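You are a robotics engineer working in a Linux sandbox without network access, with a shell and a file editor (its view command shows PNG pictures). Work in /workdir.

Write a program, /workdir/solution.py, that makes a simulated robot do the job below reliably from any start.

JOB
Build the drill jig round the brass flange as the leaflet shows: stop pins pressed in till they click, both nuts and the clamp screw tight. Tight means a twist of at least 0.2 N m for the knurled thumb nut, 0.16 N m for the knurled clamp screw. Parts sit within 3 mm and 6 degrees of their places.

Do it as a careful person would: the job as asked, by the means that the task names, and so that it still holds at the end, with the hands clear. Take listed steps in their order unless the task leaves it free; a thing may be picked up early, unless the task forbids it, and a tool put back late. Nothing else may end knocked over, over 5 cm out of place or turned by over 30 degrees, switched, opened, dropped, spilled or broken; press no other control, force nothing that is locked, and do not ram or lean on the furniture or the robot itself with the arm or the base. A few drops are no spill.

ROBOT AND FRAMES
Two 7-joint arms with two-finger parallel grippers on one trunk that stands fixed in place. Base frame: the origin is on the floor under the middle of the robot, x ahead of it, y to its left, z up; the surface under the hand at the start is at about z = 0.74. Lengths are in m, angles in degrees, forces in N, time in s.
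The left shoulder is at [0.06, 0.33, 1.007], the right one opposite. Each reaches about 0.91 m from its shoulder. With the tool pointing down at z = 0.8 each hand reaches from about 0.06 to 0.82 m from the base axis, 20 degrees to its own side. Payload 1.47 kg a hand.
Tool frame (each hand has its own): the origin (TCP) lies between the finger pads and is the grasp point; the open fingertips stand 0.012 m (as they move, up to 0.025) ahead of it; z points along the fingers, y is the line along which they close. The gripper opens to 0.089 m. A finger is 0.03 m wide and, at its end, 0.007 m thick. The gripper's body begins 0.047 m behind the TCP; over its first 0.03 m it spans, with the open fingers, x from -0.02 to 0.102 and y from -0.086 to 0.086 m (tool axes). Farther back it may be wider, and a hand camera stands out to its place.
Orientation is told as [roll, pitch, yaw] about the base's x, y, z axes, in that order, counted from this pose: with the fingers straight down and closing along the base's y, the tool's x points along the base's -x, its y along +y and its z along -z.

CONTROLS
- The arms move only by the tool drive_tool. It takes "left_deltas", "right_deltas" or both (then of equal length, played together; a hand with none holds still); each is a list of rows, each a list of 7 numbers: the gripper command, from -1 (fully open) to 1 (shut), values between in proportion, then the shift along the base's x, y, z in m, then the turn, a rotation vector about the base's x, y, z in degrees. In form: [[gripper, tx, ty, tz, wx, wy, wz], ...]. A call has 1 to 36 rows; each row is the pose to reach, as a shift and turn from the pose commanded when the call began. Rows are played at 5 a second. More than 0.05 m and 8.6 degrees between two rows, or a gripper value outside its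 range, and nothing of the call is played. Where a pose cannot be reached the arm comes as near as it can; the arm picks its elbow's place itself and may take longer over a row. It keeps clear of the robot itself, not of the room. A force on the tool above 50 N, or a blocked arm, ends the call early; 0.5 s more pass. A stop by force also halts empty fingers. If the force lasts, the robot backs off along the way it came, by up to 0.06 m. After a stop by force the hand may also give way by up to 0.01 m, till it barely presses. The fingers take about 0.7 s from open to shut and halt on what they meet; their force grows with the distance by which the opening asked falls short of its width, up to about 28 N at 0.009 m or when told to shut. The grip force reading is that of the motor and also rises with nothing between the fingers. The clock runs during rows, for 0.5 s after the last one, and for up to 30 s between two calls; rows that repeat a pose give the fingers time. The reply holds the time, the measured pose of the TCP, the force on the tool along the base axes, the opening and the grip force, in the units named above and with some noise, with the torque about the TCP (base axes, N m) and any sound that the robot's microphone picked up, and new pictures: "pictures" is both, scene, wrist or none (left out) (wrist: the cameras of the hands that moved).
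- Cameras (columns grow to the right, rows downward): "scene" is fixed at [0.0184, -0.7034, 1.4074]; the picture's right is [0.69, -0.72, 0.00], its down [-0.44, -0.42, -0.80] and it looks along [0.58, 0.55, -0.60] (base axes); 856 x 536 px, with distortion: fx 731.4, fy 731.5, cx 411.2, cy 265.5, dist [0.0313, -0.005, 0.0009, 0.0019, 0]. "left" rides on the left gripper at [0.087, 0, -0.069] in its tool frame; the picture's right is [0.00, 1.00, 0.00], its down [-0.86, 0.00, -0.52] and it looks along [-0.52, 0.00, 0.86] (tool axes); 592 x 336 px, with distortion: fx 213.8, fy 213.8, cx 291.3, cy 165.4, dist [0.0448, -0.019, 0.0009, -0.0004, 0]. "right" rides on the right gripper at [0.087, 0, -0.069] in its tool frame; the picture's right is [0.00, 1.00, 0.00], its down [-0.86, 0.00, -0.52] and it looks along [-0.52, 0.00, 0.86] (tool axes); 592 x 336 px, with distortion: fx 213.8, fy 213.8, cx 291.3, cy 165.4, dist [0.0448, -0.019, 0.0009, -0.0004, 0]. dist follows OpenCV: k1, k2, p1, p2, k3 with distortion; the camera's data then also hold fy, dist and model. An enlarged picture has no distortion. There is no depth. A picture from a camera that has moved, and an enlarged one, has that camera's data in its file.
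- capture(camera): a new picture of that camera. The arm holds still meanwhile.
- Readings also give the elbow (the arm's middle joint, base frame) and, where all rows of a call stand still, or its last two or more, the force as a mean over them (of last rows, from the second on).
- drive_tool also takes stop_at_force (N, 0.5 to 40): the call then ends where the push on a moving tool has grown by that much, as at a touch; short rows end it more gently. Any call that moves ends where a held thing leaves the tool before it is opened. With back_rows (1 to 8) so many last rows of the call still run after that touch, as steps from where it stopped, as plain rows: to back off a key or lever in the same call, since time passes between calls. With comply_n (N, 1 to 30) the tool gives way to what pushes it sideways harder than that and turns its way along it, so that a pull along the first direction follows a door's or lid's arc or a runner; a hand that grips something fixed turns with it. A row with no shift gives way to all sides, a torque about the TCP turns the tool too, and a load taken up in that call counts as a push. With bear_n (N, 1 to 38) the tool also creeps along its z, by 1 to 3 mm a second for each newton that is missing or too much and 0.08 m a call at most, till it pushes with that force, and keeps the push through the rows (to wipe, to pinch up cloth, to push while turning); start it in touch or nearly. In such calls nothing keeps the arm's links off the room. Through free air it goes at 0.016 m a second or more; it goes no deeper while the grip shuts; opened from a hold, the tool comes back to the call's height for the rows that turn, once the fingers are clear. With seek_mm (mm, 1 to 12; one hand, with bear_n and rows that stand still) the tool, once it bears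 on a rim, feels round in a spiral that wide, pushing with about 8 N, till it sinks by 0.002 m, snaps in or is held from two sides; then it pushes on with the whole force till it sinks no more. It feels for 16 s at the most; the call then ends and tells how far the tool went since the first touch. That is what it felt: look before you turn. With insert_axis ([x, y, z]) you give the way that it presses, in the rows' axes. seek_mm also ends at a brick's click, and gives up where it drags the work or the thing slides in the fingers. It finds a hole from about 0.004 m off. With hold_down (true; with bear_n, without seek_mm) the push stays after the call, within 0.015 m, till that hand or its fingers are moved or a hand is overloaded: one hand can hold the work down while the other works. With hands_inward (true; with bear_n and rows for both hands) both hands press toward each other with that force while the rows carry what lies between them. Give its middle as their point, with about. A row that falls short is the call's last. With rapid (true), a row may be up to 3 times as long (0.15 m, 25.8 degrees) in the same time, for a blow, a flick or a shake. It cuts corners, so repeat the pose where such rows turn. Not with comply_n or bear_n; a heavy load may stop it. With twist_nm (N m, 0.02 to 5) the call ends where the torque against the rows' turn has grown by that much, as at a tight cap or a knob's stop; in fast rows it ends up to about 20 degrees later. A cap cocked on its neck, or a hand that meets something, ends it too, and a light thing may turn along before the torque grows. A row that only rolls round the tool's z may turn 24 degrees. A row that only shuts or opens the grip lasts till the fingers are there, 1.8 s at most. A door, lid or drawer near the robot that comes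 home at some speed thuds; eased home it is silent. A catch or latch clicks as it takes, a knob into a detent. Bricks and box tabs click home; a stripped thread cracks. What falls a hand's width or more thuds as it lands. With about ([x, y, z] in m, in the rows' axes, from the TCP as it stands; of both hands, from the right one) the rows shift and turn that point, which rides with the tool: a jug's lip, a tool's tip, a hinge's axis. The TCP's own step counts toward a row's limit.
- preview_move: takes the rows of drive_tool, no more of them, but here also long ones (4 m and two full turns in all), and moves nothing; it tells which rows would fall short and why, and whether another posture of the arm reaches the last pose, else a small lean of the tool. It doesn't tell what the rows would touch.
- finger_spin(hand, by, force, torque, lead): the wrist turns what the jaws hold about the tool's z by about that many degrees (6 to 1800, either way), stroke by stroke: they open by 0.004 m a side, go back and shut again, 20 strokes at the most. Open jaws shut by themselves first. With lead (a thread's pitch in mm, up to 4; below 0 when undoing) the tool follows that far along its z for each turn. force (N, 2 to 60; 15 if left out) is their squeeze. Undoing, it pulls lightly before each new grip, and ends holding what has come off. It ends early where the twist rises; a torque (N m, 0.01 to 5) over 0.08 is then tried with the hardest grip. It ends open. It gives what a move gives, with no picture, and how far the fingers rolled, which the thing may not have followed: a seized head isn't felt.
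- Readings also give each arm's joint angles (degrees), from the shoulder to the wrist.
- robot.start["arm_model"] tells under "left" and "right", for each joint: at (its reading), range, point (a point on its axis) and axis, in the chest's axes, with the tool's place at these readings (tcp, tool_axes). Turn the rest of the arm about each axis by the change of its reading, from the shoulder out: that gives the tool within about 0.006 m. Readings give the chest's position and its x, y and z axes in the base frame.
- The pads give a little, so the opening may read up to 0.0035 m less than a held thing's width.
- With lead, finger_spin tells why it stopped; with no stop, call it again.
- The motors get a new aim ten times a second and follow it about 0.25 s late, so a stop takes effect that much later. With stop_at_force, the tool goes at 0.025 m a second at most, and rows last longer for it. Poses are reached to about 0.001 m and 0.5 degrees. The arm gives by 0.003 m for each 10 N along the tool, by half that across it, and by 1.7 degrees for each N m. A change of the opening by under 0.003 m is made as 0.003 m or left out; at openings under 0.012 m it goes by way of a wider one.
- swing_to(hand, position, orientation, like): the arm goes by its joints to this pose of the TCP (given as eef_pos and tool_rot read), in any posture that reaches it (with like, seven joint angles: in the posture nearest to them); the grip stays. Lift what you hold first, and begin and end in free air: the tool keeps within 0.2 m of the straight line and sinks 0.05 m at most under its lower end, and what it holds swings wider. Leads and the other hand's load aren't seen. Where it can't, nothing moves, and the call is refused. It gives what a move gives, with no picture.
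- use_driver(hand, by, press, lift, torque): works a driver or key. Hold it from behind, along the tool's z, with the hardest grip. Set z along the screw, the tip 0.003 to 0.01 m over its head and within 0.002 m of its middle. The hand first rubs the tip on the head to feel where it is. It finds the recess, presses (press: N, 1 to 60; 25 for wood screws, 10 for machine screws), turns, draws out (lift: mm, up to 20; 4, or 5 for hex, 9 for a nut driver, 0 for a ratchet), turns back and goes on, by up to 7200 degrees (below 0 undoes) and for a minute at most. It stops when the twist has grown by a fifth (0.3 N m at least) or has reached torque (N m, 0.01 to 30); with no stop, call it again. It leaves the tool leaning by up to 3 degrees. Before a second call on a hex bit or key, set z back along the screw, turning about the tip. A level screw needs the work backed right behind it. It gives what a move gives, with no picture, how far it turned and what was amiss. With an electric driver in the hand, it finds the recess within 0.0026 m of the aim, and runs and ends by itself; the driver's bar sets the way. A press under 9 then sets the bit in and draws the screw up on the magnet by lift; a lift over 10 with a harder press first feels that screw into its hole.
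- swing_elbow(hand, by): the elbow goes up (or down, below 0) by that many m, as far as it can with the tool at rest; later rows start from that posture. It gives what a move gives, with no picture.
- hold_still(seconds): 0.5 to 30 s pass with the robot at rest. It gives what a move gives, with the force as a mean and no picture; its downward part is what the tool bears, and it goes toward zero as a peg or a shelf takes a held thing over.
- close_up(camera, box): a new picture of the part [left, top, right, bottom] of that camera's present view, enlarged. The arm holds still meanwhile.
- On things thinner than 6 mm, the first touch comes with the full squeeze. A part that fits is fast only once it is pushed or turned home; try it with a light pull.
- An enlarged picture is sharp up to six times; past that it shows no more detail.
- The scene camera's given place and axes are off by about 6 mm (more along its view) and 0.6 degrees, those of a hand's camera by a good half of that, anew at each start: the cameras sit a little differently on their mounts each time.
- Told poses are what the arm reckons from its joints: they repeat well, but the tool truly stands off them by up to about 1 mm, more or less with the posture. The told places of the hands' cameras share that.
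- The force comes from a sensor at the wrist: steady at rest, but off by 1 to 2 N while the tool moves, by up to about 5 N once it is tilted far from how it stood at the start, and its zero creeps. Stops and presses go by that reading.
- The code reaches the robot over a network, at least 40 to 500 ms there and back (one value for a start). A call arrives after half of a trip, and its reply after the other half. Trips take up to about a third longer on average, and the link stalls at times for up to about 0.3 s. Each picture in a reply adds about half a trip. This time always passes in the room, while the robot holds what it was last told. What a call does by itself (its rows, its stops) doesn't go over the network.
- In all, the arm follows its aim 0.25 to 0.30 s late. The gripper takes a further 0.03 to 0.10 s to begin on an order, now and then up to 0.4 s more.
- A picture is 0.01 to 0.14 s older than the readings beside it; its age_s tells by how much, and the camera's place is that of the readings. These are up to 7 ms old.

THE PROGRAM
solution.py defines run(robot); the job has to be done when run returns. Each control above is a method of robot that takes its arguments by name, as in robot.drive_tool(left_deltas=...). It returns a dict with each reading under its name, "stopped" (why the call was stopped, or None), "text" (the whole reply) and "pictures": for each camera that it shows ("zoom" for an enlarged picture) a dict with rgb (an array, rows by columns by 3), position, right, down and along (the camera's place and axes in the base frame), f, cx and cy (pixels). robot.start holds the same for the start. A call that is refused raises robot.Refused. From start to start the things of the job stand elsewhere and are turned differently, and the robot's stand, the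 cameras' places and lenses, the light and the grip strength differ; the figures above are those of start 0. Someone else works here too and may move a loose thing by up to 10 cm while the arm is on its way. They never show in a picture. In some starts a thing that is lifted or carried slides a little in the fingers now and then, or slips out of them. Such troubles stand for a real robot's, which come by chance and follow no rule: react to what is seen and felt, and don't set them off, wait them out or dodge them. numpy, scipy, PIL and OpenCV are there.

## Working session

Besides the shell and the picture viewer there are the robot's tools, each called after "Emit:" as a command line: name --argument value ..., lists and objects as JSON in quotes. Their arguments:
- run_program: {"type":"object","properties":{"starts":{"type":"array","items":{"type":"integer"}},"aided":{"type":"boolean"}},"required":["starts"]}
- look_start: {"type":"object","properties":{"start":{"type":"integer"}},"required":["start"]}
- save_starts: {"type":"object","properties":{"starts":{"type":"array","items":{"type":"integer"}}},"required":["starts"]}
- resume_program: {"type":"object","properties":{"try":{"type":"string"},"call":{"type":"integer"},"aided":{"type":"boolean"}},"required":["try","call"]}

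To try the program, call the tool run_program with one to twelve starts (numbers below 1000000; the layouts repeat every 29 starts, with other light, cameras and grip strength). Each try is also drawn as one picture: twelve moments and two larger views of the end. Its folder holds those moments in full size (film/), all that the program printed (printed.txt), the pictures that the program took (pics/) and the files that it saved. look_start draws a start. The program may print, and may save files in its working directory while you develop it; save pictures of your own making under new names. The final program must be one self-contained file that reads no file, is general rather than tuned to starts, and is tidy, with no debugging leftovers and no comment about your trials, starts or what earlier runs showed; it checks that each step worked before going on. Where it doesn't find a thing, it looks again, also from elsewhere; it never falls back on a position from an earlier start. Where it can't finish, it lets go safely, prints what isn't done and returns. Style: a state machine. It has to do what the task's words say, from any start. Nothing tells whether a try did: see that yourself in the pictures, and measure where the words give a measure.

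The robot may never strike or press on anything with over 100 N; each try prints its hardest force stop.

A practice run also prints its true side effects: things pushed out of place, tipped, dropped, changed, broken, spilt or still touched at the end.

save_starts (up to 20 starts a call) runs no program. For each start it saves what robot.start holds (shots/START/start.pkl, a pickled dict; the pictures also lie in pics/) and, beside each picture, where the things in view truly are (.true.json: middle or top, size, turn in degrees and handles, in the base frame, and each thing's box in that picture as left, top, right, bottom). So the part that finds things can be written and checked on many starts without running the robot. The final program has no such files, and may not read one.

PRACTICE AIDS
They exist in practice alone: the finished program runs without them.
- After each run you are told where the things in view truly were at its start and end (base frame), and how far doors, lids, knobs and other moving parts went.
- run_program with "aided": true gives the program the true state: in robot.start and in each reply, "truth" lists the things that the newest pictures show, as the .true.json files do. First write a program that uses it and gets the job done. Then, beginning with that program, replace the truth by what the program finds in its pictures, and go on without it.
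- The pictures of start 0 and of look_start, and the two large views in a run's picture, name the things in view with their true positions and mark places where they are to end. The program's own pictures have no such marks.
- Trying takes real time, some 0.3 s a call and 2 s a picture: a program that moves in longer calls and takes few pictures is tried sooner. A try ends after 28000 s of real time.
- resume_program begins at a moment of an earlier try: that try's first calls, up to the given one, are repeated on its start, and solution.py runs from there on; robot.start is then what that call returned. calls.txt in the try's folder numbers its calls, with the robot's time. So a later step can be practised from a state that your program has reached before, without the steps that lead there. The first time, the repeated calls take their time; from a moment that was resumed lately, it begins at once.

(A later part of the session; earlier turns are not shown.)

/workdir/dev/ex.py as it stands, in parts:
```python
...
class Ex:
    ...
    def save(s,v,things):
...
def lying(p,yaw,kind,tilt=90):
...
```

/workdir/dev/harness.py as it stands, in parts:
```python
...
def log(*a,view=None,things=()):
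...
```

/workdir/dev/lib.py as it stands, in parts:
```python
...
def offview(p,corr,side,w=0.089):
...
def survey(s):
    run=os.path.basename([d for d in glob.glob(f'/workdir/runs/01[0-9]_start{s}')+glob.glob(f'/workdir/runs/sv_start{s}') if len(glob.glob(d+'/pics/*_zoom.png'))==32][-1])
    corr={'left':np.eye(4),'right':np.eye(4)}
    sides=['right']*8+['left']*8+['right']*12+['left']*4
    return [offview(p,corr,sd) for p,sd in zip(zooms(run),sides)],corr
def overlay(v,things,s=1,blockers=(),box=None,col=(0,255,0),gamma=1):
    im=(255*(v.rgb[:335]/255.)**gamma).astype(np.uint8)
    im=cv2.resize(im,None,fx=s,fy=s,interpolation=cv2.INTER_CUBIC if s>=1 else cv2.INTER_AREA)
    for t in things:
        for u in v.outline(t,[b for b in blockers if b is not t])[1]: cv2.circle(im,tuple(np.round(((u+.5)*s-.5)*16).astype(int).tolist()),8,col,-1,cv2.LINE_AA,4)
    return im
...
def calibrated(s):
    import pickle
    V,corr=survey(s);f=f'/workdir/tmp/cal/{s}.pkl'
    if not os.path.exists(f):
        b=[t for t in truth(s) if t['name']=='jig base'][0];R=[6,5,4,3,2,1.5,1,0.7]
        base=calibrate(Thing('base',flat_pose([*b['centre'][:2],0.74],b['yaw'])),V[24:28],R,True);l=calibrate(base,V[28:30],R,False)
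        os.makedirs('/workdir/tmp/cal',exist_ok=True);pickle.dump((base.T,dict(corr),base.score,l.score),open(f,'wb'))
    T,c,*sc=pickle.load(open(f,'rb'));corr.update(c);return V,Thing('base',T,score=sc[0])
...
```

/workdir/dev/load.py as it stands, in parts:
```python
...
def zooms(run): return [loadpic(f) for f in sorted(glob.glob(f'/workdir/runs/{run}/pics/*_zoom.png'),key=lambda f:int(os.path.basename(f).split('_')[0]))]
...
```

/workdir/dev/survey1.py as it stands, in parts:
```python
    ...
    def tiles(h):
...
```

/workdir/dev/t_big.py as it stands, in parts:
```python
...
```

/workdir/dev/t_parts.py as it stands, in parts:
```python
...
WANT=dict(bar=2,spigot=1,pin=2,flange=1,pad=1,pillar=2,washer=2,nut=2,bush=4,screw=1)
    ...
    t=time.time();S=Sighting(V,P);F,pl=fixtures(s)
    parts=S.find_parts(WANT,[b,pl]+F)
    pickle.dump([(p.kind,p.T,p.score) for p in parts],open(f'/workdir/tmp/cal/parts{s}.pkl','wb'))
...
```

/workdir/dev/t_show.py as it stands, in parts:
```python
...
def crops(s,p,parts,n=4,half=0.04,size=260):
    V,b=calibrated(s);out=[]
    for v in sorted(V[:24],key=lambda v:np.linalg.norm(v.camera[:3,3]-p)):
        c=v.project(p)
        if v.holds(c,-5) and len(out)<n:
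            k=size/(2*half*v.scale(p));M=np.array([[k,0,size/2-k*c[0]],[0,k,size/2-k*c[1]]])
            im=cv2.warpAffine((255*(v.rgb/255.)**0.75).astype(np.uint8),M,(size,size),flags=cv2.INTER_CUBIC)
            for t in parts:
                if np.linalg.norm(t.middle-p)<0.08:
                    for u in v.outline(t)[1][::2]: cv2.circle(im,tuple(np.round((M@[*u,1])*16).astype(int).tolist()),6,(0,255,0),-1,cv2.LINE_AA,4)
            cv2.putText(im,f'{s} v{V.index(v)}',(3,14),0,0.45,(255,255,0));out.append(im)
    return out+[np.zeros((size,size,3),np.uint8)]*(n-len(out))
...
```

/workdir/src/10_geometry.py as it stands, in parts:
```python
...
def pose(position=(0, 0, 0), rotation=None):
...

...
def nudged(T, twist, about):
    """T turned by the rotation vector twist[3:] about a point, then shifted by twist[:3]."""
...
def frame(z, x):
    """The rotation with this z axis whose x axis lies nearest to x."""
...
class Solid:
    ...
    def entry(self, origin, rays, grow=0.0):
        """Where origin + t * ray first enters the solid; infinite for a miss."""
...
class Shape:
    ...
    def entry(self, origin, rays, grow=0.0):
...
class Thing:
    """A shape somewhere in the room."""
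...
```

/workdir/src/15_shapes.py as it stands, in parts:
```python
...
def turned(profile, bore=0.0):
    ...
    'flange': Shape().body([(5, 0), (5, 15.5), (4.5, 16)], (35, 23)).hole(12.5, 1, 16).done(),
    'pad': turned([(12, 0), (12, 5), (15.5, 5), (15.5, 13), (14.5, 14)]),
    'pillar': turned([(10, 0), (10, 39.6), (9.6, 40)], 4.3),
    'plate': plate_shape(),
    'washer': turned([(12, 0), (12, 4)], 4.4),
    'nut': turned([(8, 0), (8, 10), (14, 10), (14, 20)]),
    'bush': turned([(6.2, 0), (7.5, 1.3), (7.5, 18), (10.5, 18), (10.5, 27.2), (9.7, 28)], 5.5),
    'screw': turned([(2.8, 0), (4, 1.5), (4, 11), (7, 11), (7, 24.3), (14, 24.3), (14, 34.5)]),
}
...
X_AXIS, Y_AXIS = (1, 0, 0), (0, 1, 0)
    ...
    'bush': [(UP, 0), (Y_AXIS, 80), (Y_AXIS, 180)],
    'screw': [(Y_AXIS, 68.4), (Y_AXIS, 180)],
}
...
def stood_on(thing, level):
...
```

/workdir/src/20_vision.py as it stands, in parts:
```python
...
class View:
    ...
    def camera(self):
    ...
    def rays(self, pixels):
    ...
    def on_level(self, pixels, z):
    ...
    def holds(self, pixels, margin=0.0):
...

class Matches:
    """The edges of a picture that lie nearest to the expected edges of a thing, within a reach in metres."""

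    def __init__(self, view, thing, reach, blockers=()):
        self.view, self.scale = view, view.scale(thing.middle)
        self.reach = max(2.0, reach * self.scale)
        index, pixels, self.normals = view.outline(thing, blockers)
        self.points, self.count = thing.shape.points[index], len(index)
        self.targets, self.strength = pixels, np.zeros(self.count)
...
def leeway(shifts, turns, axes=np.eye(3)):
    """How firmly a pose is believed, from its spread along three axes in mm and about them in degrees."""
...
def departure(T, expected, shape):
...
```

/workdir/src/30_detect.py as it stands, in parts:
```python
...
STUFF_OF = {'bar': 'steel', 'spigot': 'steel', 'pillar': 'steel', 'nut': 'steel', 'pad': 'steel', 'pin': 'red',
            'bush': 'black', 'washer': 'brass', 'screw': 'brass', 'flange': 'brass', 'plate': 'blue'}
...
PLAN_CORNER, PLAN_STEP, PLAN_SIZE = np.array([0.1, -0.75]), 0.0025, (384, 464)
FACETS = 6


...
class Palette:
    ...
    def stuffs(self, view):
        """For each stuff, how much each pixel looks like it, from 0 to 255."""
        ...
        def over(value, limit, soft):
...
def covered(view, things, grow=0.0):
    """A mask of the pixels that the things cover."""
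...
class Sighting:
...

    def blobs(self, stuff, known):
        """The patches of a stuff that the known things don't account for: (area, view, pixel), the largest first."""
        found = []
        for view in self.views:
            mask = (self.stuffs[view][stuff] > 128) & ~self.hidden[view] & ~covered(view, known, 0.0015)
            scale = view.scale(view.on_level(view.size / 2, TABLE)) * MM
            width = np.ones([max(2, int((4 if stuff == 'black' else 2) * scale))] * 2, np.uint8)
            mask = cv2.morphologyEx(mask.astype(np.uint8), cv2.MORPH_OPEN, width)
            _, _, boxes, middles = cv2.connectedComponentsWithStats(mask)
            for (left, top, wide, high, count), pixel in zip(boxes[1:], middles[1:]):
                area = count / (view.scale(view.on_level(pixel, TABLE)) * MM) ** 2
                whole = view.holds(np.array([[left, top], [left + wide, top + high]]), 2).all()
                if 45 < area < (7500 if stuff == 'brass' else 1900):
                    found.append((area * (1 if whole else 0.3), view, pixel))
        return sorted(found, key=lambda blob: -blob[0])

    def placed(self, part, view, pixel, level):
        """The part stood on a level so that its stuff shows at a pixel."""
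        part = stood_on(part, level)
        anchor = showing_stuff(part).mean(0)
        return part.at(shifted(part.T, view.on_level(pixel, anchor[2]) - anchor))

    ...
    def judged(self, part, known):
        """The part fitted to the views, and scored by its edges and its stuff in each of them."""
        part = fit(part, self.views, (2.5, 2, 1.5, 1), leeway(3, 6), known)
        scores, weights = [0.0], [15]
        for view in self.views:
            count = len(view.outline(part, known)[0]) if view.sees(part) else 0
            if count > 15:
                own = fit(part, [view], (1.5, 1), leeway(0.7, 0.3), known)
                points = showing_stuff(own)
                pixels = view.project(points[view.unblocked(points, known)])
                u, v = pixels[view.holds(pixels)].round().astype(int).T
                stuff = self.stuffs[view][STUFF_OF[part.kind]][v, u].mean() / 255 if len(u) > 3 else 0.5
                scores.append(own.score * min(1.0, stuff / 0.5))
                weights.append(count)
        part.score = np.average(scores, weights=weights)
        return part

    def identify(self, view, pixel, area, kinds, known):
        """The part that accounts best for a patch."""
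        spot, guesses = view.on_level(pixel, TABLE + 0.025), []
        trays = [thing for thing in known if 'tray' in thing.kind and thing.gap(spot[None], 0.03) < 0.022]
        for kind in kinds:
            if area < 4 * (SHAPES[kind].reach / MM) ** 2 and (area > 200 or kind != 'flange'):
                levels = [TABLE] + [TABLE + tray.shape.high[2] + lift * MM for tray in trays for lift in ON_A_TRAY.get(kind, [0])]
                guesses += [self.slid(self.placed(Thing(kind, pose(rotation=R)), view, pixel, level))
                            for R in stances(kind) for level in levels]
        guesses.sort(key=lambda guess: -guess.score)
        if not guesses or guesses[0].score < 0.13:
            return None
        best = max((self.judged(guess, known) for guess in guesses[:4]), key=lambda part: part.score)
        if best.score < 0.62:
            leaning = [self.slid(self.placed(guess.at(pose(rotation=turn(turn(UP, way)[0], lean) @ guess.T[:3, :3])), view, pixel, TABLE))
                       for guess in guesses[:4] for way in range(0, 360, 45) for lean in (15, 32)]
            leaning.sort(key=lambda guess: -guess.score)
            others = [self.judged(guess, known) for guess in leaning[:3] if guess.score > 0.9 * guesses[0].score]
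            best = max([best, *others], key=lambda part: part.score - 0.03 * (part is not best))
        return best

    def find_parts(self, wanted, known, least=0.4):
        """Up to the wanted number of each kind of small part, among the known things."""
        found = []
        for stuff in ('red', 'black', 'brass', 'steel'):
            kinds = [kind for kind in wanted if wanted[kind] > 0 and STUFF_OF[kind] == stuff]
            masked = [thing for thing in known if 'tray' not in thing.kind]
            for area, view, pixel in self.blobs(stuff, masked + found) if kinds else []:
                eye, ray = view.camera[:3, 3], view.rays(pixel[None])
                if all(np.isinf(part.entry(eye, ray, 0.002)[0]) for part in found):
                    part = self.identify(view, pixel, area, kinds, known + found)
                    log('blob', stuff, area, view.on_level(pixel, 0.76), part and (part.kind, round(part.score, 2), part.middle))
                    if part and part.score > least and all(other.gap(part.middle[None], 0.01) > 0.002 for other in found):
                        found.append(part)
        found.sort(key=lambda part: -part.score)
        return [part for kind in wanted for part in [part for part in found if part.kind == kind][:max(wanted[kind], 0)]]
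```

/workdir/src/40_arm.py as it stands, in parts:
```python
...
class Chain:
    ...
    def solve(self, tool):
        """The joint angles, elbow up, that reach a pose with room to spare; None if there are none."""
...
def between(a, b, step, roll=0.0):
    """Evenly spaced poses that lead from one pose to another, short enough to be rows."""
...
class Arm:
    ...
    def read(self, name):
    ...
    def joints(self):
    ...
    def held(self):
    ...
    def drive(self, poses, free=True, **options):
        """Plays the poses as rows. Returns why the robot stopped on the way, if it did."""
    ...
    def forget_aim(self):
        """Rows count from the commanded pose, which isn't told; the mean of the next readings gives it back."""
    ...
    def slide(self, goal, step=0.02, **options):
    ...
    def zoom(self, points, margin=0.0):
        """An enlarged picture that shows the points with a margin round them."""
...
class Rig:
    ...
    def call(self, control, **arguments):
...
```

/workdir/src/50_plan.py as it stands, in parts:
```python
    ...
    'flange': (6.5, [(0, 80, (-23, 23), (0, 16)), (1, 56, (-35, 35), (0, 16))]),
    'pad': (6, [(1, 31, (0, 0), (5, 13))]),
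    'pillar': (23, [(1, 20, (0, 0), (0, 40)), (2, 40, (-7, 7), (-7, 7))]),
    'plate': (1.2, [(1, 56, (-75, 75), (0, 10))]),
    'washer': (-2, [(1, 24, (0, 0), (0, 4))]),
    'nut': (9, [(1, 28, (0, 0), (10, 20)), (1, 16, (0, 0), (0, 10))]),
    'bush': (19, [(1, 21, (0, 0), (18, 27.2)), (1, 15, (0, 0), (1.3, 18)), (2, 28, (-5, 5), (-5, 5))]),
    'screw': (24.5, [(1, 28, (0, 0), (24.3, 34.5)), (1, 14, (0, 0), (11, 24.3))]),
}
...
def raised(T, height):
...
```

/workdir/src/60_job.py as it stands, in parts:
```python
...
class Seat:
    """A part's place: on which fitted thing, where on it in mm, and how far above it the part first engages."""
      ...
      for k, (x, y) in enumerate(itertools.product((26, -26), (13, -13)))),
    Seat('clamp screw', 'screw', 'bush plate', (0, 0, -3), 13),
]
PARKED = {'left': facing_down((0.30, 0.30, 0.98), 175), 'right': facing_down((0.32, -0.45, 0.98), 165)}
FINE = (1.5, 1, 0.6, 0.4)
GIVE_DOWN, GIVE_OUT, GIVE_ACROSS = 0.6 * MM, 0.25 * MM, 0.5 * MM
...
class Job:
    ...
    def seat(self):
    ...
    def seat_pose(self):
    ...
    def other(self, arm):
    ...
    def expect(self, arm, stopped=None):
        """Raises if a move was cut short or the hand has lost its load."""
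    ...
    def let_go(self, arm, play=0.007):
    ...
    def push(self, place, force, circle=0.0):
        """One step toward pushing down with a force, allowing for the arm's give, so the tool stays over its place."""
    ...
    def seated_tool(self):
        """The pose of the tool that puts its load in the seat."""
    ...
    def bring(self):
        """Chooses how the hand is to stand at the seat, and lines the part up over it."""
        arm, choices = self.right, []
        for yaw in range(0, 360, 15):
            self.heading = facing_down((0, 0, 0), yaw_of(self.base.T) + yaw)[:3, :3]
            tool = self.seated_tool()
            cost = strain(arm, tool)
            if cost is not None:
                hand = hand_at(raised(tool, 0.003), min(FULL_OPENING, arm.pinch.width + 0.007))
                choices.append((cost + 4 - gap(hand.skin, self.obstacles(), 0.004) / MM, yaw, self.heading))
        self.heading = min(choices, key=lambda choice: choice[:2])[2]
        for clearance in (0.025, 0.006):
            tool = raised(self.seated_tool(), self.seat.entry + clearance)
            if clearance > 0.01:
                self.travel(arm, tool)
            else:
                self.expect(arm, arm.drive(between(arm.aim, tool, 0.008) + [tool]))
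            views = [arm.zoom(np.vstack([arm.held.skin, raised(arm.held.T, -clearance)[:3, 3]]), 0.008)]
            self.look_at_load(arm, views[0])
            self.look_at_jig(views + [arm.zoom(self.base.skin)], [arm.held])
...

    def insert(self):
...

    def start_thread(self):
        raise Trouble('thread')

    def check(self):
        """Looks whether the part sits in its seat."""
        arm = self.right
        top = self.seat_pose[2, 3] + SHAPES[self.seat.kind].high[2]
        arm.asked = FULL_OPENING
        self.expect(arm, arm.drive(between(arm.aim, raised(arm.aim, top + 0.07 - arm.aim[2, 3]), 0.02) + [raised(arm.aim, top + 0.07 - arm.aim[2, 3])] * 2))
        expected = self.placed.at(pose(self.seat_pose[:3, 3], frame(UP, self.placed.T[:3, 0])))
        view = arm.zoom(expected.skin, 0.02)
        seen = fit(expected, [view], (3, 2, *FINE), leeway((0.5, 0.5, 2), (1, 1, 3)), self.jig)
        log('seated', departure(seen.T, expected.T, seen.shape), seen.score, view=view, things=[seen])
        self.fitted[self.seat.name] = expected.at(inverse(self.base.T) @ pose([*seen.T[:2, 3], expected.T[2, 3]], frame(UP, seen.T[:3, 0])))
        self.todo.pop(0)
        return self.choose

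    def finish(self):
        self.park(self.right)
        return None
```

View /workdir/tmp/a.png

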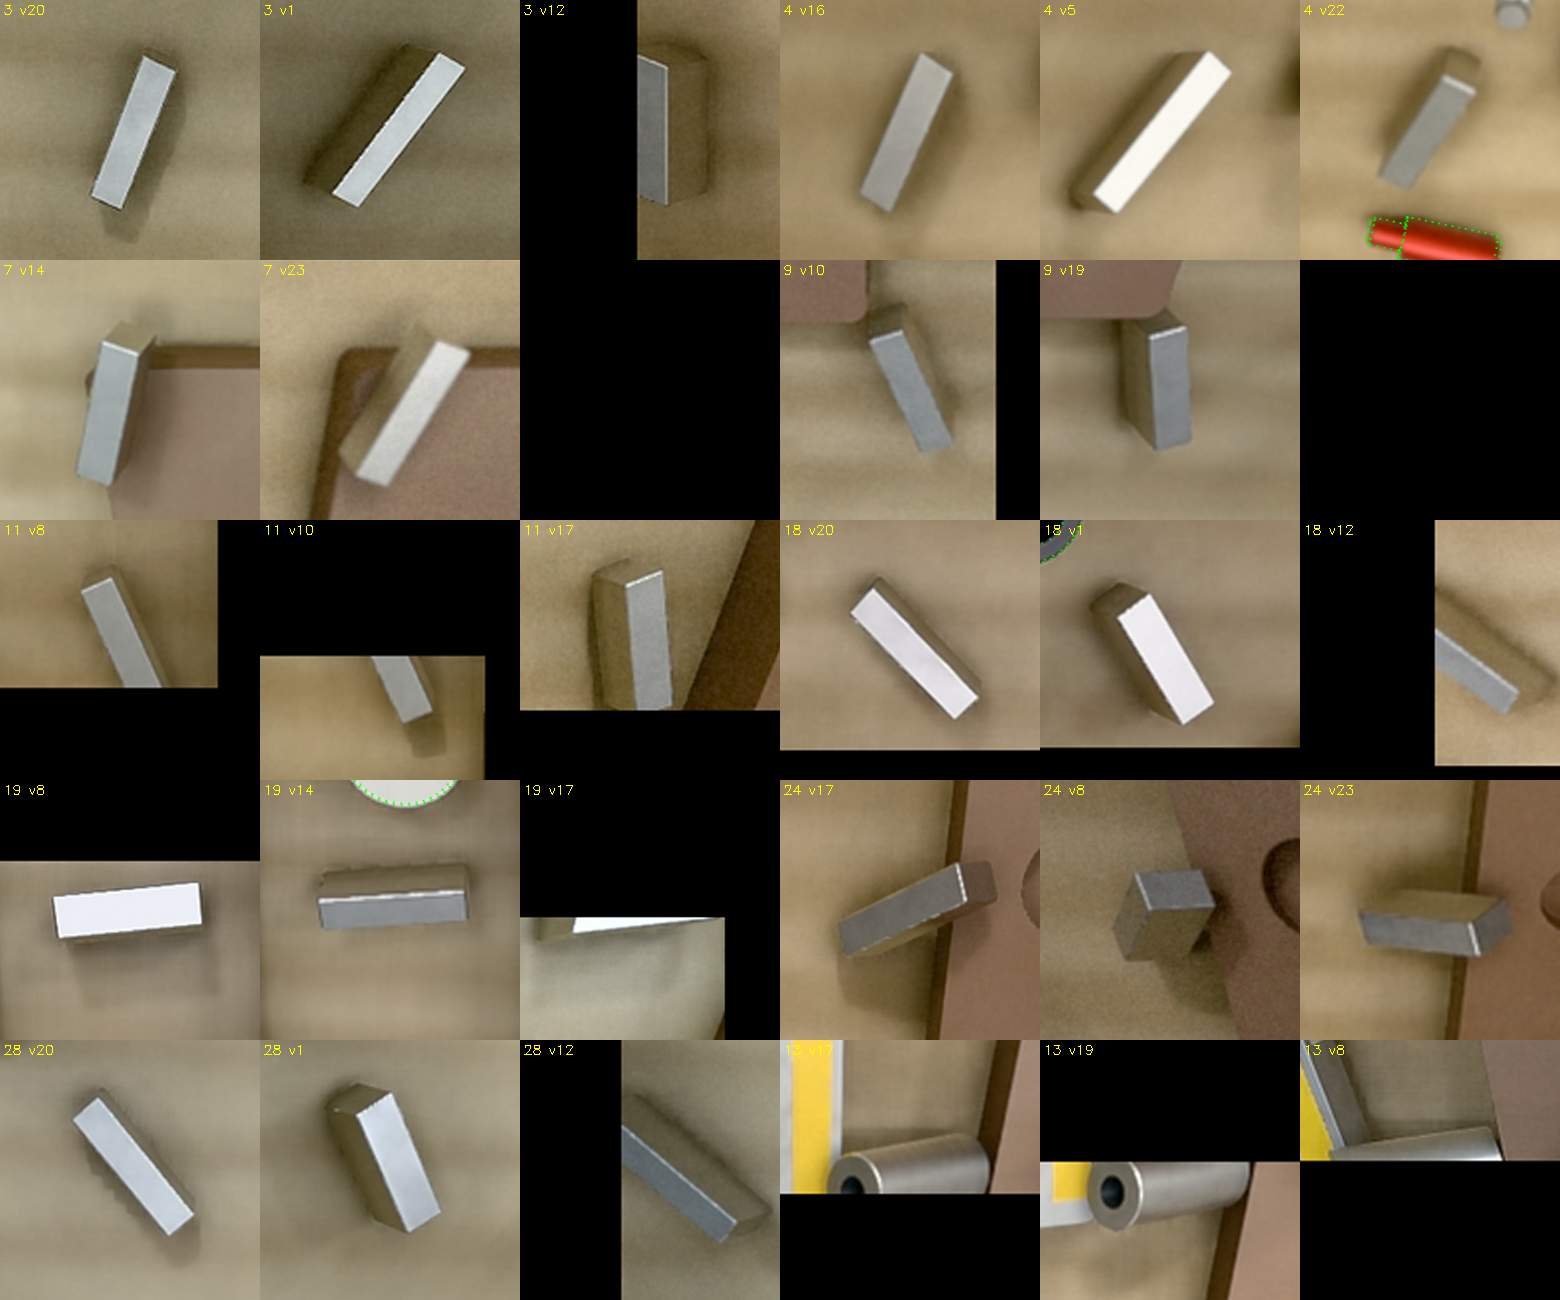

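```bash
cd /workdir && python - <<'E'
p='src/15_shapes.py';s=open(p).read()
s=s.replace("turned([(12, 0), (12, 5), (15.5, 5), (15.5, 13), (14.5, 14)])","turned([(12, 0), (12, 5), (16, 5), (16, 13), (15, 14)])")
s=s.replace("turned([(2.8, 0), (4, 1.5), (4, 11), (7, 11), (7, 24.3), (14, 24.3), (14, 34.5)])","turned([(2.8, 0), (3.8, 1.3), (3.8, 13), (7, 13), (7, 26), (14, 26), (14, 36)])")
s=s.replace("turned([(12, 0), (12, 4)], 4.4)","turned([(11.85, 0), (11.85, 4)], 4.4)")
s=s.replace("'screw': [(Y_AXIS, 68.4), (Y_AXIS, 180)],","'screw': [(Y_AXIS, 90), (Y_AXIS, 69), (Y_AXIS, 180)],")
open(p,'w').write(s)
p='src/50_plan.py';s=open(p).read()
s=s.replace("'pad': (6, [(1, 31,","'pad': (6, [(1, 32,")
s=s.replace("'washer': (-2,","'washer': (-1.5,")
s=s.replace("'screw': (24.5, [(1, 28, (0, 0), (24.3, 34.5)), (1, 14, (0, 0), (11, 24.3))]),","'screw': (26, [(1, 28, (0, 0), (26, 36)), (1, 14, (0, 0), (13, 26))]),")
open(p,'w').write(s)
p='src/20_vision.py';s=open(p).read()
s=s.replace('''class Matches:''','''def stitched(tiles):
    """One picture from overlapping enlargements that were taken from the same place."""
    f = tiles[0]['f']
    corners = np.array([[(np.array(corner) - (tile['cx'], tile['cy'])) * f / tile['f']
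                         for corner in ((0, 0), np.array(tile['rgb'].shape[1::-1]) - 1)] for tile in tiles])
    low, high = np.median(corners[:, 0], 0), np.median(corners[:, 1], 0)
    low, high = corners[:, 0].T[:, :].min(1), corners[:, 1].max(0)
    size = (high - low).astype(int)
    total = np.zeros((size[1], size[0], 4), np.float32)
    for tile, (first, _) in zip(tiles, corners):
        rows, columns = (np.minimum(np.arange(n), np.arange(n)[::-1]) + 0.01 for n in tile['rgb'].shape[:2])
        weights = np.minimum.outer(rows, columns)[..., None].astype(np.float32)
        weighted = np.dstack([tile['rgb'] * weights, weights])
        warp = np.column_stack([np.eye(2) * f / tile['f'], first - low])
        total += cv2.warpAffine(weighted, warp, size, borderMode=cv2.BORDER_REPLICATE)
    return dict(tiles[0], rgb=(total[..., :3] / total[..., 3:]).round().astype(np.uint8), cx=-low[0], cy=-low[1])


class Matches:''').replace('''    low, high = np.median(corners[:, 0], 0), np.median(corners[:, 1], 0)
    low, high = corners[:, 0].T[:, :].min(1), corners[:, 1].max(0)
''','''    low, high = corners[:, 0].min(0), corners[:, 1].max(0)
''')
open(p,'w').write(s)
E
python - <<'E'
import sys;sys.path.insert(0,'/workdir/dev')
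from lib import *
Z=zooms('018_start13')
for p in Z[16:20]: print(p['f'],p['cx'],p['cy'],p['rgb'].shape,np.round(p['along'],4),np.round(p['position'],4))
a=stitched(Z[16:20]);print(a['rgb'].shape,a['cx'],a['cy']);Image.fromarray(a['rgb']).save('/workdir/tmp/a.png')
E
```

```text
648.5 576.4 493.2 (335, 592, 3) [ 0.517 -0.002 -0.856] [ 0.593 -0.18   1.119]
648.5 1.8 493.2 (335, 592, 3) [ 0.517 -0.002 -0.856] [ 0.593 -0.18   1.119]
640.7 573.1 171.5 (335, 592, 3) [ 0.517 -0.002 -0.856] [ 0.593 -0.18   1.119]
640.7 5.3 171.5 (335, 592, 3) [ 0.517 -0.002 -0.856] [ 0.593 -0.18   1.119]
(657, 1172, 3) 580.0770251287654 493.20000000000005
```

View /workdir/tmp/a.png

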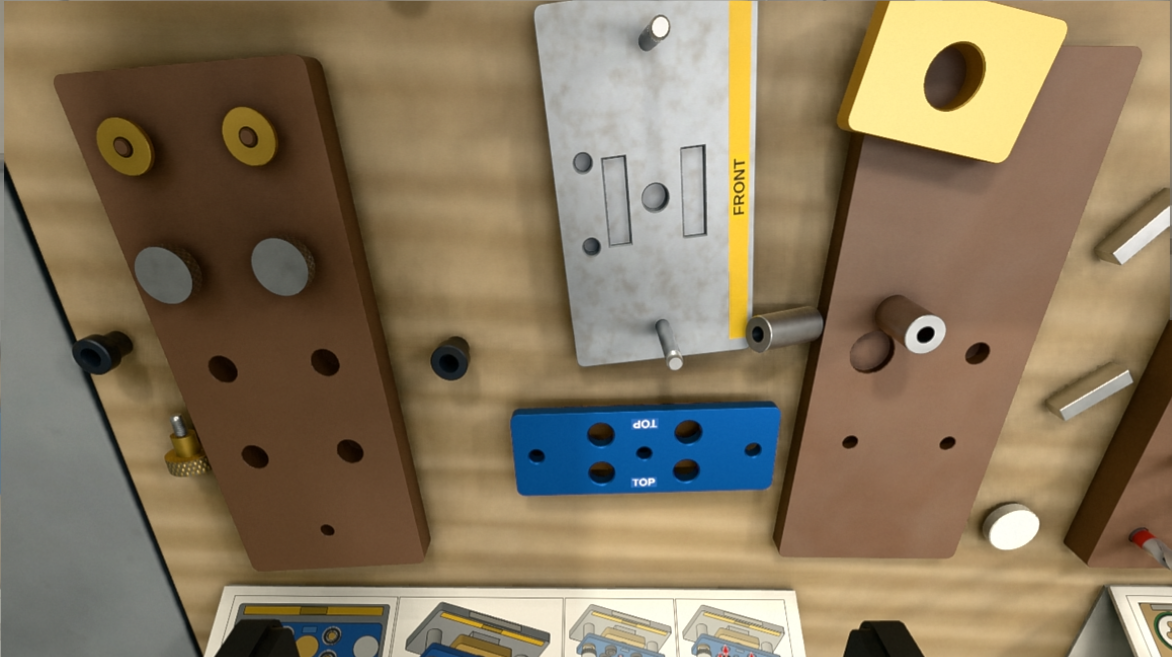

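```bash
cd /workdir && python - <<'E'
p='dev/lib.py';s=open(p).read()
s=s.replace("""    sides=['right']*8+['left']*8+['right']*12+['left']*4
    return [offview(p,corr,sd) for p,sd in zip(zooms(run),sides)],corr""","""    sides=['right']*2+['left']*2+['right']*6+['left']*4;Z=zooms(run)
    return [offview(p,corr,sd) for p,sd in zip([stitched(Z[k:k+4]) for k in range(0,24,4)]+Z[24:],sides)],corr""")
s=s.replace("V[24:28]","V[6:10]").replace("V[28:30]","V[10:12]").replace("v.rgb[:335]/255.","v.rgb/255.")
open(p,'w').write(s)
for p in('dev/t_big.py','dev/t_parts.py','dev/t_show.py'):
    s=open(p).read().replace('V[:24]','V[:6]');open(p,'w').write(s)
p='src/30_detect.py';s=open(p).read()
old=s[s.index("    def blobs(self"):s.index("    def placed(self")]
new='''    def blobs(self, stuff, known):
        """The patches of a stuff that the known things don't account for: (area, view, pixel), the largest first."""
        found = []
        for view in self.views:
            mask = (self.stuffs[view][stuff] > 128) & ~self.hidden[view] & ~covered(view, known, 0.0015)
            scale = view.scale(view.on_level(view.size / 2, TABLE)) * MM
            width = np.ones([max(2, int((4 if stuff == 'black' else 2) * scale))] * 2, np.uint8)
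            mask = cv2.morphologyEx(mask.astype(np.uint8), cv2.MORPH_OPEN, width)
            _, _, boxes, middles = cv2.connectedComponentsWithStats(mask)
            for (left, top, wide, high, count), pixel in zip(boxes[1:], middles[1:]):
                spot = view.on_level(pixel, TABLE + 0.015)
                area = count / (view.scale(spot) * MM) ** 2
                whole = view.holds(np.array([[left, top], [left + wide, top + high]]), 2).all()
                if 45 < area < (7500 if stuff == 'brass' else 1900) and (np.abs(spot[:2] - BENCH[0]) < BENCH[1]).all():
                    found.append((area * (1 if whole else 0.3), view, pixel))
        return sorted(found, key=lambda blob: -blob[0])

'''
s=s.replace(old,new)
s=s.replace("FACETS = 6\n","BENCH = np.array([(0.56, -0.2), (0.4, 0.5)])\nFACETS = 6\n")
s=s.replace("scores.append(own.score * min(1.0, stuff / 0.5))","scores.append(own.score * min(1.0, stuff / (0.25 if part.kind == 'screw' else 0.5)))")
s=s.replace("for lean in (15, 32)]","for lean in (15, 32, 48)]")
old=s[s.index("    def find_parts(self"):]
new='''    def candidates(self, kinds, known, least):
        """The parts of these kinds that account for patches among the known things, the likeliest first."""
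        found, masked = [], [thing for thing in known if 'tray' not in thing.kind]
        for stuff in ('red', 'black', 'brass', 'steel'):
            alike = [kind for kind in kinds if STUFF_OF[kind] == stuff]
            for area, view, pixel in self.blobs(stuff, masked + found) if alike else []:
                eye, ray = view.camera[:3, 3], view.rays(pixel[None])
                if all(np.isinf(part.entry(eye, ray, 0.002)[0]) for part in found if part.score > 0.5):
                    part = self.identify(view, pixel, area, alike, known + [part for part in found if part.score > 0.5])
                    log('blob', stuff, area, view.on_level(pixel, 0.76), part and (part.kind, round(part.score, 2), part.middle))
                    if part and part.score > least:
                        found.append(part)
        return sorted(found, key=lambda part: -part.score)

    def find_parts(self, wanted, known, least=0.38):
        """Small parts for a list of kinds. A second pass is for the kinds that the first has left over."""
        wanted, parts = list(wanted), []
        for _ in range(2):
            for part in self.candidates(sorted(set(wanted)), known + parts, least):
                if part.kind in wanted and all(other.gap(part.skin, 0.001) > -0.003 for other in parts):
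                    wanted.remove(part.kind)
                    parts.append(part)
        return parts
'''
s=s.replace(old,new)
open(p,'w').write(s)
p='dev/t_parts.py';s=open(p).read()
s=s.replace("S.find_parts(WANT,","S.find_parts([k for k,n in WANT.items() for _ in range(n)],")
open(p,'w').write(s)

p='src/60_job.py';s=open(p).read()
old=s[s.index("    def start_thread(self):"):s.index("    def check(self):")]
new='''    def start_thread(self):
        """Sets a nut or the screw on its thread, turns it on under a light push and tries it with a pull."""
        arm, tool = self.right, self.seated_tool()
        arm.drive(between(arm.aim, tool, 0.001), stop_at_force=2.5, free=False)
        log('touch', arm.tool[:3, 3] - tool[:3, 3], arm.force - self.tare)
        self.push(tool[:3, 3], 3, circle=0.0008)
        log('wiggled', arm.tool[:3, 3] - tool[:3, 3], arm.force - self.tare)
        axis, start = arm.held.middle, arm.aim
        for degrees in np.array_split(np.arange(20, 155 - arm.joints[6], 20), 2):
            rows = [nudged(start, [0, 0, -PITCH * MM * a / 360, 0, 0, -np.radians(a)], axis) for a in degrees]
            self.expect(arm, arm.drive(rows, free=False))
            log('turned', arm.joints[6], arm.tool[:3, 3] - tool[:3, 3], arm.force - self.tare, arm.read('moment'))
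        here = arm.aim
        stopped = arm.slide(raised(here, 0.008), 0.001, stop_at_force=5, free=False)
        log('pulled', stopped, arm.tool[:3, 3] - tool[:3, 3], arm.force - self.tare)
        arm.slide(raised(here, 0.001), 0.002, free=False)
        self.placed = arm.held
        self.let_go(arm, 0.008)
        return self.tighten

    def tighten(self):
        arm = self.right
        view = arm.zoom(self.placed.skin, 0.01)
        seen = fit(self.placed, [view], (3, 2, *FINE), leeway((0.5, 0.5, 2), 1), self.jig)
        log('started', departure(seen.T, self.placed.T, seen.shape), seen.score, seen.T[:3, 3] - self.seat_pose[:3, 3], view=view, things=[seen])
        tool = pose([*self.seat_pose[:2, 3], arm.aim[2, 3]], frame(-UP, arm.aim[:3, 0]))
        arm.drive([tool, tool])
        for _ in range(4):
            reply = self.rig.call('finger_spin', hand='right', by=1800, lead=PITCH, torque=TIGHT[self.seat.kind])
            log('spun', reply['fingers rolled'], reply['stopped'], arm.tool[:3, 3] - tool[:3, 3])
            if reply['stopped']:
                break
        arm.forget_aim()
        arm.asked = arm.opening
        self.expect(arm, arm.slide(raised(arm.aim, 0.03), 0.008))
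        return self.check

'''
s=s.replace(old,new)
s=s.replace("FINE = (1.5","PITCH, TIGHT = 1.25, {'nut': 0.3, 'screw': 0.25}\nFINE = (1.5")
s=s.replace("""                choices.append((cost + 4 -""","""                if self.seat.kind in TIGHT:
                    cost = (arm.chain.solve(tool)[6] + 160) / 100
                choices.append((cost + 4 -""")
s=s.replace("Seat('clamp screw', 'screw', 'bush plate', (0, 0, -3), 13)","Seat('clamp screw', 'screw', 'bush plate', (0, 0, -3), 13)")
open(p,'w').write(s)
E
cat > solution.py <<'F'
import sys; sys.path.insert(0,'/workdir/dev')
from oracle0 import *
def patch(job):
    job.todo=[s for s in job.todo if s.name!='thumb nut 2']
    job.loose=[p for p in job.loose if p.kind!='screw']
    k,T,_=[p for p in pickle.load(open('/workdir/tmp/cal/parts0.pkl','rb')) if p[0]=='screw'][0]
    job.loose.append(Thing(k,T));job.loose.append(lying([.639,-.2,.746],0,'pin'))
    job.right.slide(raised(job.right.aim,0.02))
    return job.bring
def run(robot):
    drive(robot,resume='/workdir/runs/021_start0/st/474.pkl',patch=patch,real=4000)
F
python dev/t_parts.py 0 3; python - <<'E'
import sys;sys.path.insert(0,'/workdir/dev')
from lib import *
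import pickle
for k,T,sc in pickle.load(open('/workdir/tmp/cal/parts0.pkl','rb')): print(k,Thing(k,T).middle,T[:3,2],round(sc,2))
from ex import lying
print(stood_on(lying([.647,-.341,.749],90,'bush',80),.74).T[:3,2])
E
```

```text
0 missing {} bad [('bar', [0.579, 0.038, 0.748], 175)] low [] 43
3 missing {} bad [('bar', [0.401, -0.213, 0.748], 397)] low [] 35
flange [ 0.493 -0.065  0.767] [ 0.002 -0.002  1.   ] 0.77
nut [ 0.552 -0.389  0.773] [0.013 0.    1.   ] 0.75
bush [ 0.39  -0.201  0.755] [-0.01   0.014  1.   ] 0.73
nut [ 0.551 -0.449  0.773] [ 0.007 -0.004  1.   ] 0.73
bush [ 0.461 -0.293  0.754] [-0.011 -0.002  1.   ] 0.73
bar [ 0.897 -0.526  0.761] [ 0.831 -0.185 -0.525] 0.72
pillar [ 0.611 -0.039  0.779] [ 0.003 -0.015  1.   ] 0.72
bush [ 0.64  -0.509  0.754] [-0.019 -0.003  1.   ] 0.72
washer [ 0.494 -0.448  0.774] [ 0.071 -0.019  0.997] 0.68
pad [0.522 0.065 0.749] [-0.01  -0.007  1.   ] 0.68
washer [ 0.496 -0.388  0.774] [ 0.059 -0.02   0.998] 0.67
bush [ 0.647 -0.34   0.75 ] [0.027 0.984 0.178] 0.66
screw [ 0.687 -0.498  0.75 ] [ 0.478 -0.795  0.373] 0.66
bar [ 0.656 -0.119  0.748] [0.004 0.001 1.   ] 0.66
spigot [ 0.735 -0.128  0.752] [-0.012 -1.    -0.024] 0.65
pin [0.697 0.078 0.747] [-0.805 -0.594  0.004] 0.61
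pillar [ 0.413 -0.077  0.761] [-0.012 -0.     1.   ] 0.61
pin [ 0.44  -0.145  0.746] [-0.935  0.354  0.024] 0.61
[0.    0.985 0.174]
```

```bash
cd /workdir && (python dev/t_parts.py $(seq 0 28) > tmp/parts.txt 2>&1 &) ; sleep 1
```

```text
(no output)
```

Emit:
resume_program --try "021_start0" --call 474

```text
start 0: the program ran to its end; ended at 1257 s after 208 calls; force stops 0; side effects: none; picture: runs/023_start0/film.png
truly, at the start (base frame, m): jig base middle [0.545, -0.233, 0.78], turned -90.0 degrees; rest bar middle [0.579, 0.038, 0.748], turned -175.0 degrees; spacer pillar middle [0.611, -0.039, 0.778], turned -87.0 degrees; thick washer middle [0.496, -0.388, 0.774], turned -91.0 degrees; rest bar middle [0.656, -0.119, 0.748], turned -62.0 degrees; spacer pillar middle [0.413, -0.077, 0.76], turned 79.0 degrees; thick washer middle [0.494, -0.448, 0.774], turned -91.0 degrees; centre spigot middle [0.735, -0.128, 0.752], turned 180.0 degrees; brass flange middle [0.493, -0.065, 0.766], turned -23.0 degrees; clamp pad middle [0.523, 0.065, 0.747], turned -178.0 degrees; drill bush middle [0.647, -0.341, 0.749], turned 31.0 degrees; drill bush middle [0.39, -0.201, 0.754], turned 39.0 degrees; drill bush middle [0.64, -0.509, 0.754], turned -85.0 degrees; drill bush middle [0.461, -0.294, 0.754], turned 20.0 degrees; bush plate middle [0.712, -0.237, 0.761], turned -100.0 degrees; stop pin middle [0.44, -0.145, 0.746], turned -22.0 degrees
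truly, at the end (base frame, m): jig base middle [0.545, -0.233, 0.78], turned -90.0 degrees; thick washer middle [0.545, -0.167, 0.81], turned -78.0 degrees; brass flange middle [0.544, -0.233, 0.778], turned -89.0 degrees; drill bush middle [0.532, -0.207, 0.804], turned -105.0 degrees; drill bush middle [0.531, -0.26, 0.804], turned 6.0 degrees; drill bush middle [0.558, -0.207, 0.804], turned 5.0 degrees; drill bush middle [0.558, -0.26, 0.804], turned 63.0 degrees; bush plate middle [0.545, -0.233, 0.803], turned -90.0 degrees; stop pin middle [0.58, -0.253, 0.767], turned 105.0 degrees; stop pin middle [0.639, -0.2, 0.746], turned 106.0 degrees; knurled thumb nut middle [0.553, -0.389, 0.773], turned -91.0 degrees; knurled clamp screw middle [0.545, -0.233, 0.813], turned -8.0 degrees; tapped plates box middle [0.22, -0.622, 0.762], turned -177.0 degrees; green-banded round die middle [0.559, 0.162, 0.775], turned -90.0 degrees; jig parts board middle [0.609, -0.421, 0.759], turned -91.0 degrees; tap set case middle [0.225, -0.727, 0.754], turned 176.0 degrees
```

```bash
cd /workdir; cat runs/023_start0/log.txt | cut -c1-200; cat tmp/parts.txt
```

```text
bring 475 t=695 thumb nut 1
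   load nut [0.2, 0.1, -0.3, -0.1, -0.1, 0.0] 0.84 o000
   base [0.4, 0.4, 0.4, -0.0, 0.0, -0.1] 0.78 o001
   load nut [-0.1, 0.0, 0.2, -0.0, -0.1, 0.0] 0.88 o002
   base [-0.3, -0.1, 0.1, -0.0, 0.0, -0.0] 0.79 o003
insert 482 t=702 thumb nut 1
start_thread 483 t=704 thumb nut 1
   touch [0.3, -0.4, 6.2]mm [0.9, -1.5, -0.9] 
   wiggled [0.3, -0.4, 6.2]mm [0.0, -2.5, 3.7] 
   turned -2.60 [-0.8, -0.2, 5.6]mm [-5.0, -3.4, 6.2] [0.05, 0.11, 0.04] 
   turned 134.40 [0.4, 0.2, 5.3]mm [-1.6, -0.4, 4.8] [0.04, 0.1, 0.06] 
   pulled stopped in row 6 (right hand): the force on the tool changed by as much as was asked; the commanded pose now lies on the row's line, as far along as the tool got [0.4, 0.2, 5.3]mm [-1.8, 1.7
tighten 490 t=717 thumb nut 1
   started [-0.2, 0.1, -0.2, 0.1, 0.1, 0.0] 0.87 [-0.0, 0.7, 5.1]mm o004
   spun 920.00 None [-0.7, -0.3, -2.9]mm 
   spun 910.00 None [-0.8, 0.0, -5.9]mm 
   spun 1.00 the twist at the wrist rose to the torque asked for [-0.6, 0.1, -5.9]mm 
check 496 t=862 thumb nut 1
   seated [-1.2, -0.4, -1.6, 0.1, -0.1, 0.0] 0.88 o005
choose 498 t=864 drill bush 1
   direct_errand drill bush 1 right 0.9mm [0.461, -0.294, 0.754] 
fetch 498 t=864 drill bush 1
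   part [-0.1, 0.2, -0.3, -0.0, 0.2, -0.0] 0.84 o006
bring 505 t=874 drill bush 1
   load bush [-0.3, -0.1, 0.1, 0.1, 0.2, -0.0] 0.87 o007
   base [-0.3, 0.1, -0.2, 0.0, 0.0, -0.2] 0.69 o008
   holder [0.7, -0.1, -0.2, 0.1, -0.1, -0.0] 0.82 
   load bush [0.2, 0.0, -0.2, 0.2, 0.1, 0.0] 0.85 o009
   base [0.2, -0.1, -0.2, 0.0, 0.0, 0.0] 0.70 o010
   holder [-0.0, 0.0, 0.0, 0.1, -0.1, -0.0] 0.82 
insert 512 t=879 drill bush 1
   down -0.1mm [-0.2, -0.3, 0.5] [0.4, 0.2, -0.1]mm 
check 516 t=887 drill bush 1
   seated [0.1, -0.2, -0.4, -0.4, 0.3, -0.0] 0.89 o011
choose 518 t=889 drill bush 2
   direct_errand drill bush 2 right 1.4mm [0.39, -0.201, 0.754] 
fetch 518 t=889 drill bush 2
   part [-0.1, -0.4, -0.3, -0.1, 0.2, 0.0] 0.88 o012
bring 525 t=899 drill bush 2
   load bush [-0.6, 0.2, -0.3, -0.1, 0.0, 0.0] 0.83 o013
   base [-0.4, 0.2, -0.1, -0.0, 0.0, 0.0] 0.64 o014
   holder [-0.0, 0.4, 0.0, 0.0, -0.1, 0.1] 0.83 
   load bush [0.2, -0.0, 0.1, -0.1, -0.0, -0.0] 0.79 o015
   base [0.2, -0.1, 0.1, -0.0, 0.0, -0.0] 0.65 o016
   holder [0.0, -0.1, 0.1, -0.0, 0.0, 0.0] 0.81 
insert 532 t=904 drill bush 2
   down 15.3mm [-0.6, -0.1, -0.1] [-0.1, -0.1, 15.3]mm 
   wiggled 12.5mm [0.3, 0.0, -0.4] [-1.3, 0.0, 12.5]mm 
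   down -0.1mm [-1.0, -0.6, 0.5] [-0.0, -0.1, -0.1]mm 
check 539 t=917 drill bush 2
   seated [-0.2, 0.0, -0.7, 0.1, 0.4, -0.0] 0.82 o017
choose 541 t=919 drill bush 3
   direct_errand drill bush 3 right 0.12 [0.64, -0.509, 0.754] 
fetch 541 t=919 drill bush 3
   part [-0.3, 0.2, -0.2, 0.1, 0.0, -0.0] 0.89 o018
bring 548 t=930 drill bush 3
   load bush [-0.0, -0.3, -0.5, -0.1, 0.1, -0.0] 0.83 o019
   base [-0.0, -0.4, -0.2, 0.0, 0.0, 0.1] 0.64 o020
   holder [-0.1, 0.1, -0.2, -0.2, -0.0, -0.0] 0.84 
   load bush [0.6, 0.3, 0.2, -0.0, -0.1, -0.0] 0.86 o021
   base [0.4, 0.4, 0.3, 0.0, -0.0, 0.1] 0.64 o022
   holder [-0.1, 0.0, 0.2, -0.0, 0.1, -0.1] 0.85 
insert 555 t=937 drill bush 3
   down -0.2mm [0.4, -0.3, 0.5] [0.5, 0.3, -0.2]mm 
check 559 t=944 drill bush 3
   seated [-0.1, -0.2, -0.6, -0.1, 0.4, -0.0] 0.90 o023
choose 561 t=946 drill bush 4
   relay_errand drill bush 4 right 10.02 [0.647, -0.341, 0.7496] 
fetch 561 t=946 drill bush 4
   part [0.2, 0.3, -0.4, -0.2, 0.1, -0.9] 0.83 o024
set_down 568 t=961 drill bush 4
   load bush [-0.0, -0.1, -0.6, 0.2, 0.1, -0.4] 0.84 o025
choose 575 t=971 drill bush 4
   giving_errand drill bush 4 left 5.08 [0.3856, -0.0294, 0.7496] 
fetch 575 t=971 drill bush 4
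   part [-0.1, 0.3, -0.3, -0.4, 0.0, -0.3] 0.80 o026
hand_over 584 t=987 drill bush 4
   given [-0.4, 0.2, -0.3, -0.2, 0.2, 0.2] 0.89 o027
   stereo [0.2, -0.3, 0.2, -0.0, 0.0, 0.0] 0.88 o028
bring 597 t=1009 drill bush 4
   load bush [-0.2, 0.3, -0.5, -0.2, 0.1, -0.0] 0.89 o029
   base [-0.4, -0.1, -0.3, 0.0, 0.0, -0.1] 0.63 o030
   holder [0.1, -0.0, -0.1, -0.1, -0.0, 0.2] 0.86 
   load bush [0.1, -0.0, 0.1, -0.2, -0.0, 0.0] 0.89 o031
   base [0.2, -0.1, 0.1, -0.0, 0.0, 0.1] 0.61 o032
   holder [-0.0, 0.0, 0.1, 0.0, -0.0, -0.1] 0.84 
insert 604 t=1014 drill bush 4
   down 0.2mm [-0.3, -0.2, 0.5] [0.2, -0.0, 0.2]mm 
check 608 t=1022 drill bush 4
   seated [0.0, 0.2, -0.0, -0.1, 0.3, -0.0] 0.90 o033
choose 610 t=1023 clamp screw
   relay_errand clamp screw right 10.86 [0.6872, -0.4984, 0.7499] 
fetch 610 t=1023 clamp screw
   part [-0.7, -0.2, -0.8, 0.7, 0.6, 0.6] 0.81 o034
set_down 617 t=1035 clamp screw
   load screw [-0.3, -0.2, -0.8, 0.1, -0.2, 0.0] 0.89 o035
choose 624 t=1046 clamp screw
   giving_errand clamp screw left 6.04 [0.385, -0.0298, 0.7502] 
fetch 624 t=1046 clamp screw
   part [0.8, 0.7, -0.6, 0.4, -0.8, 0.3] 0.76 o036
hand_over 633 t=1062 clamp screw
   remedy 
   remedy 
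   given [-0.5, 1.9, -0.7, 0.5, -0.2, -0.1] 0.91 o037
   stereo [0.1, -1.0, 0.5, -0.1, -0.1, -0.1] 0.85 o038
bring 652 t=1088 clamp screw
   remedy 
   remedy 
   load screw [0.2, -0.3, -0.0, 0.1, 0.2, 0.0] 0.82 o039
   base [0.2, -0.0, 0.2, 0.0, 0.0, -0.1] 0.72 o040
   holder [-0.0, -0.2, -0.0, -0.0, 0.1, -0.0] 0.84 
   load screw [0.1, 0.0, -0.1, -0.1, -0.0, 0.0] 0.83 o041
   base [0.0, 0.2, -0.0, 0.0, -0.0, 0.0] 0.72 o042
   holder [-0.0, -0.0, 0.0, 0.0, 0.0, -0.0] 0.82 
insert 665 t=1102 clamp screw
start_thread 666 t=1104 clamp screw
   touch [0.6, -0.2, 7.1]mm [1.3, -0.5, -0.1] 
   wiggled [0.6, -0.2, 7.1]mm [0.5, -2.4, 4.6] 
   turned 2.30 [-2.1, 0.1, 6.8]mm [-4.1, -3.7, 6.9] [0.04, 0.03, 0.05] 
   turned 135.90 [0.2, 0.9, 6.3]mm [-0.1, -0.2, 4.8] [0.06, 0.11, 0.06] 
   pulled stopped in row 6 (right hand): the force on the tool changed by as much as was asked; the commanded pose now lies on the row's line, as far along as the tool got [0.2, 0.9, 6.3]mm [1.1, 0.0,
tighten 673 t=1118 clamp screw
   started [-0.0, 0.2, -0.1, -0.2, 0.3, 0.0] 0.87 [0.2, 0.7, 6.2]mm o043
   spun 950.00 None [-0.6, 0.1, -4.3]mm 
   spun 849.00 the twist at the wrist rose to the torque asked for [-0.1, -0.3, -5.8]mm 
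check 678 t=1251 clamp screw
   seated [0.4, 0.9, -0.6, 0.2, 0.1, 0.0] 0.88 o044
choose 680 t=1253 
finish 680 t=1253 
end 682 cpu 19 real 2865
0 missing {} bad [('bar', [0.579, 0.038, 0.748], 175)] low [] 43
1 missing {} bad [] low [] 40
2 missing {} bad [('bush', [0.718, -0.568, 0.754], 8)] low [] 61
3 missing {} bad [('bar', [0.401, -0.213, 0.748], 397)] low [] 41
4 missing {} bad [('bar', [0.638, 0.106, 0.745], 4), ('pillar', [0.742, -0.062, 0.76], 3), ('bar', [0.61, -0.253, 0.748], 361), ('flange', [0.527, 0.08, 0.766], 3)] low [('pin', 0.44), ('pillar', 0.48)] 72
5 missing {'nut': 1} bad [('pillar', [0.677, -0.168, 0.76], 261), ('washer', [0.565, -0.354, 0.774], 62), ('washer', [0.564, -0.414, 0.774], 6), ('bush', [0.689, -0.29, 0.754], 3), ('bush', [0.662, -0.486, 0.754], 4)] low [('screw', 0.48), ('bush', 0.46), ('nut', 0.4), ('washer', 0.39), ('washer', 0.39)] 118
6 missing {} bad [] low [] 50
7 missing {} bad [('bar', [0.631, -0.233, 0.748], 253)] low [] 55
8 missing {} bad [] low [] 45
9 missing {} bad [] low [] 44
10 missing {} bad [('bar', [0.457, -0.103, 0.748], 323), ('pillar', [0.743, 0.136, 0.76], 4)] low [] 45
11 missing {} bad [] low [] 50
12 missing {} bad [] low [] 37
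13 missing {} bad [] low [] 42
14 missing {} bad [] low [('flange', 0.42)] 49
15 missing {} bad [] low [] 38
16 missing {} bad [('flange', [0.476, 0.054, 0.748], 22)] low [('flange', 0.4)] 39
17 missing {} bad [] low [('flange', 0.48)] 46
18 missing {} bad [('bar', [0.419, -0.219, 0.748], 290), ('pillar', [0.683, -0.071, 0.778], 3), ('washer', [0.501, -0.453, 0.774], 4), ('pillar', [0.468, -0.244, 0.76], 3), ('flange', [0.487, -0.001, 0.76], 4), ('pad', [0.76, -0.318, 0.747], 3), ('bush', [0.464, -0.285, 0.754], 3), ('bush', [0.382, -0.269, 0.754], 3), ('bush', [0.451, -0.396, 0.754], 3)] low [('nut', 0.49), ('bar', 0.49), ('screw', 0.49), ('spigot', 0.48), ('pillar', 0.43)] 74
19 missing {} bad [('bar', [0.685, -0.081, 0.766], 202)] low [] 47
20 missing {} bad [('pillar', [0.756, 0.11, 0.76], 3), ('pin', [0.836, 0.072, 0.746], 3)] low [] 50
21 missing {} bad [('bar', [0.669, 0.076, 0.748], 304)] low [] 49
22 missing {} bad [] low [] 52
23 missing {} bad [] low [] 53
24 missing {} bad [('bar', [0.635, -0.107, 0.759], 126)] low [('bar', 0.43)] 71
25 missing {} bad [] low [] 42
26 missing {'flange': 1} bad [('flange', [0.497, 0.022, 0.76], 9000)] low [('pad', 0.44)] 52
27 missing {} bad [] low [] 38
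28 missing {} bad [('bar', [0.745, 0.028, 0.766], 4), ('pillar', [0.746, 0.112, 0.76], 4), ('bar', [0.409, -0.206, 0.748], 409), ('flange', [0.413, -0.088, 0.748], 3)] low [('pad', 0.49), ('flange', 0.47)] 47
```

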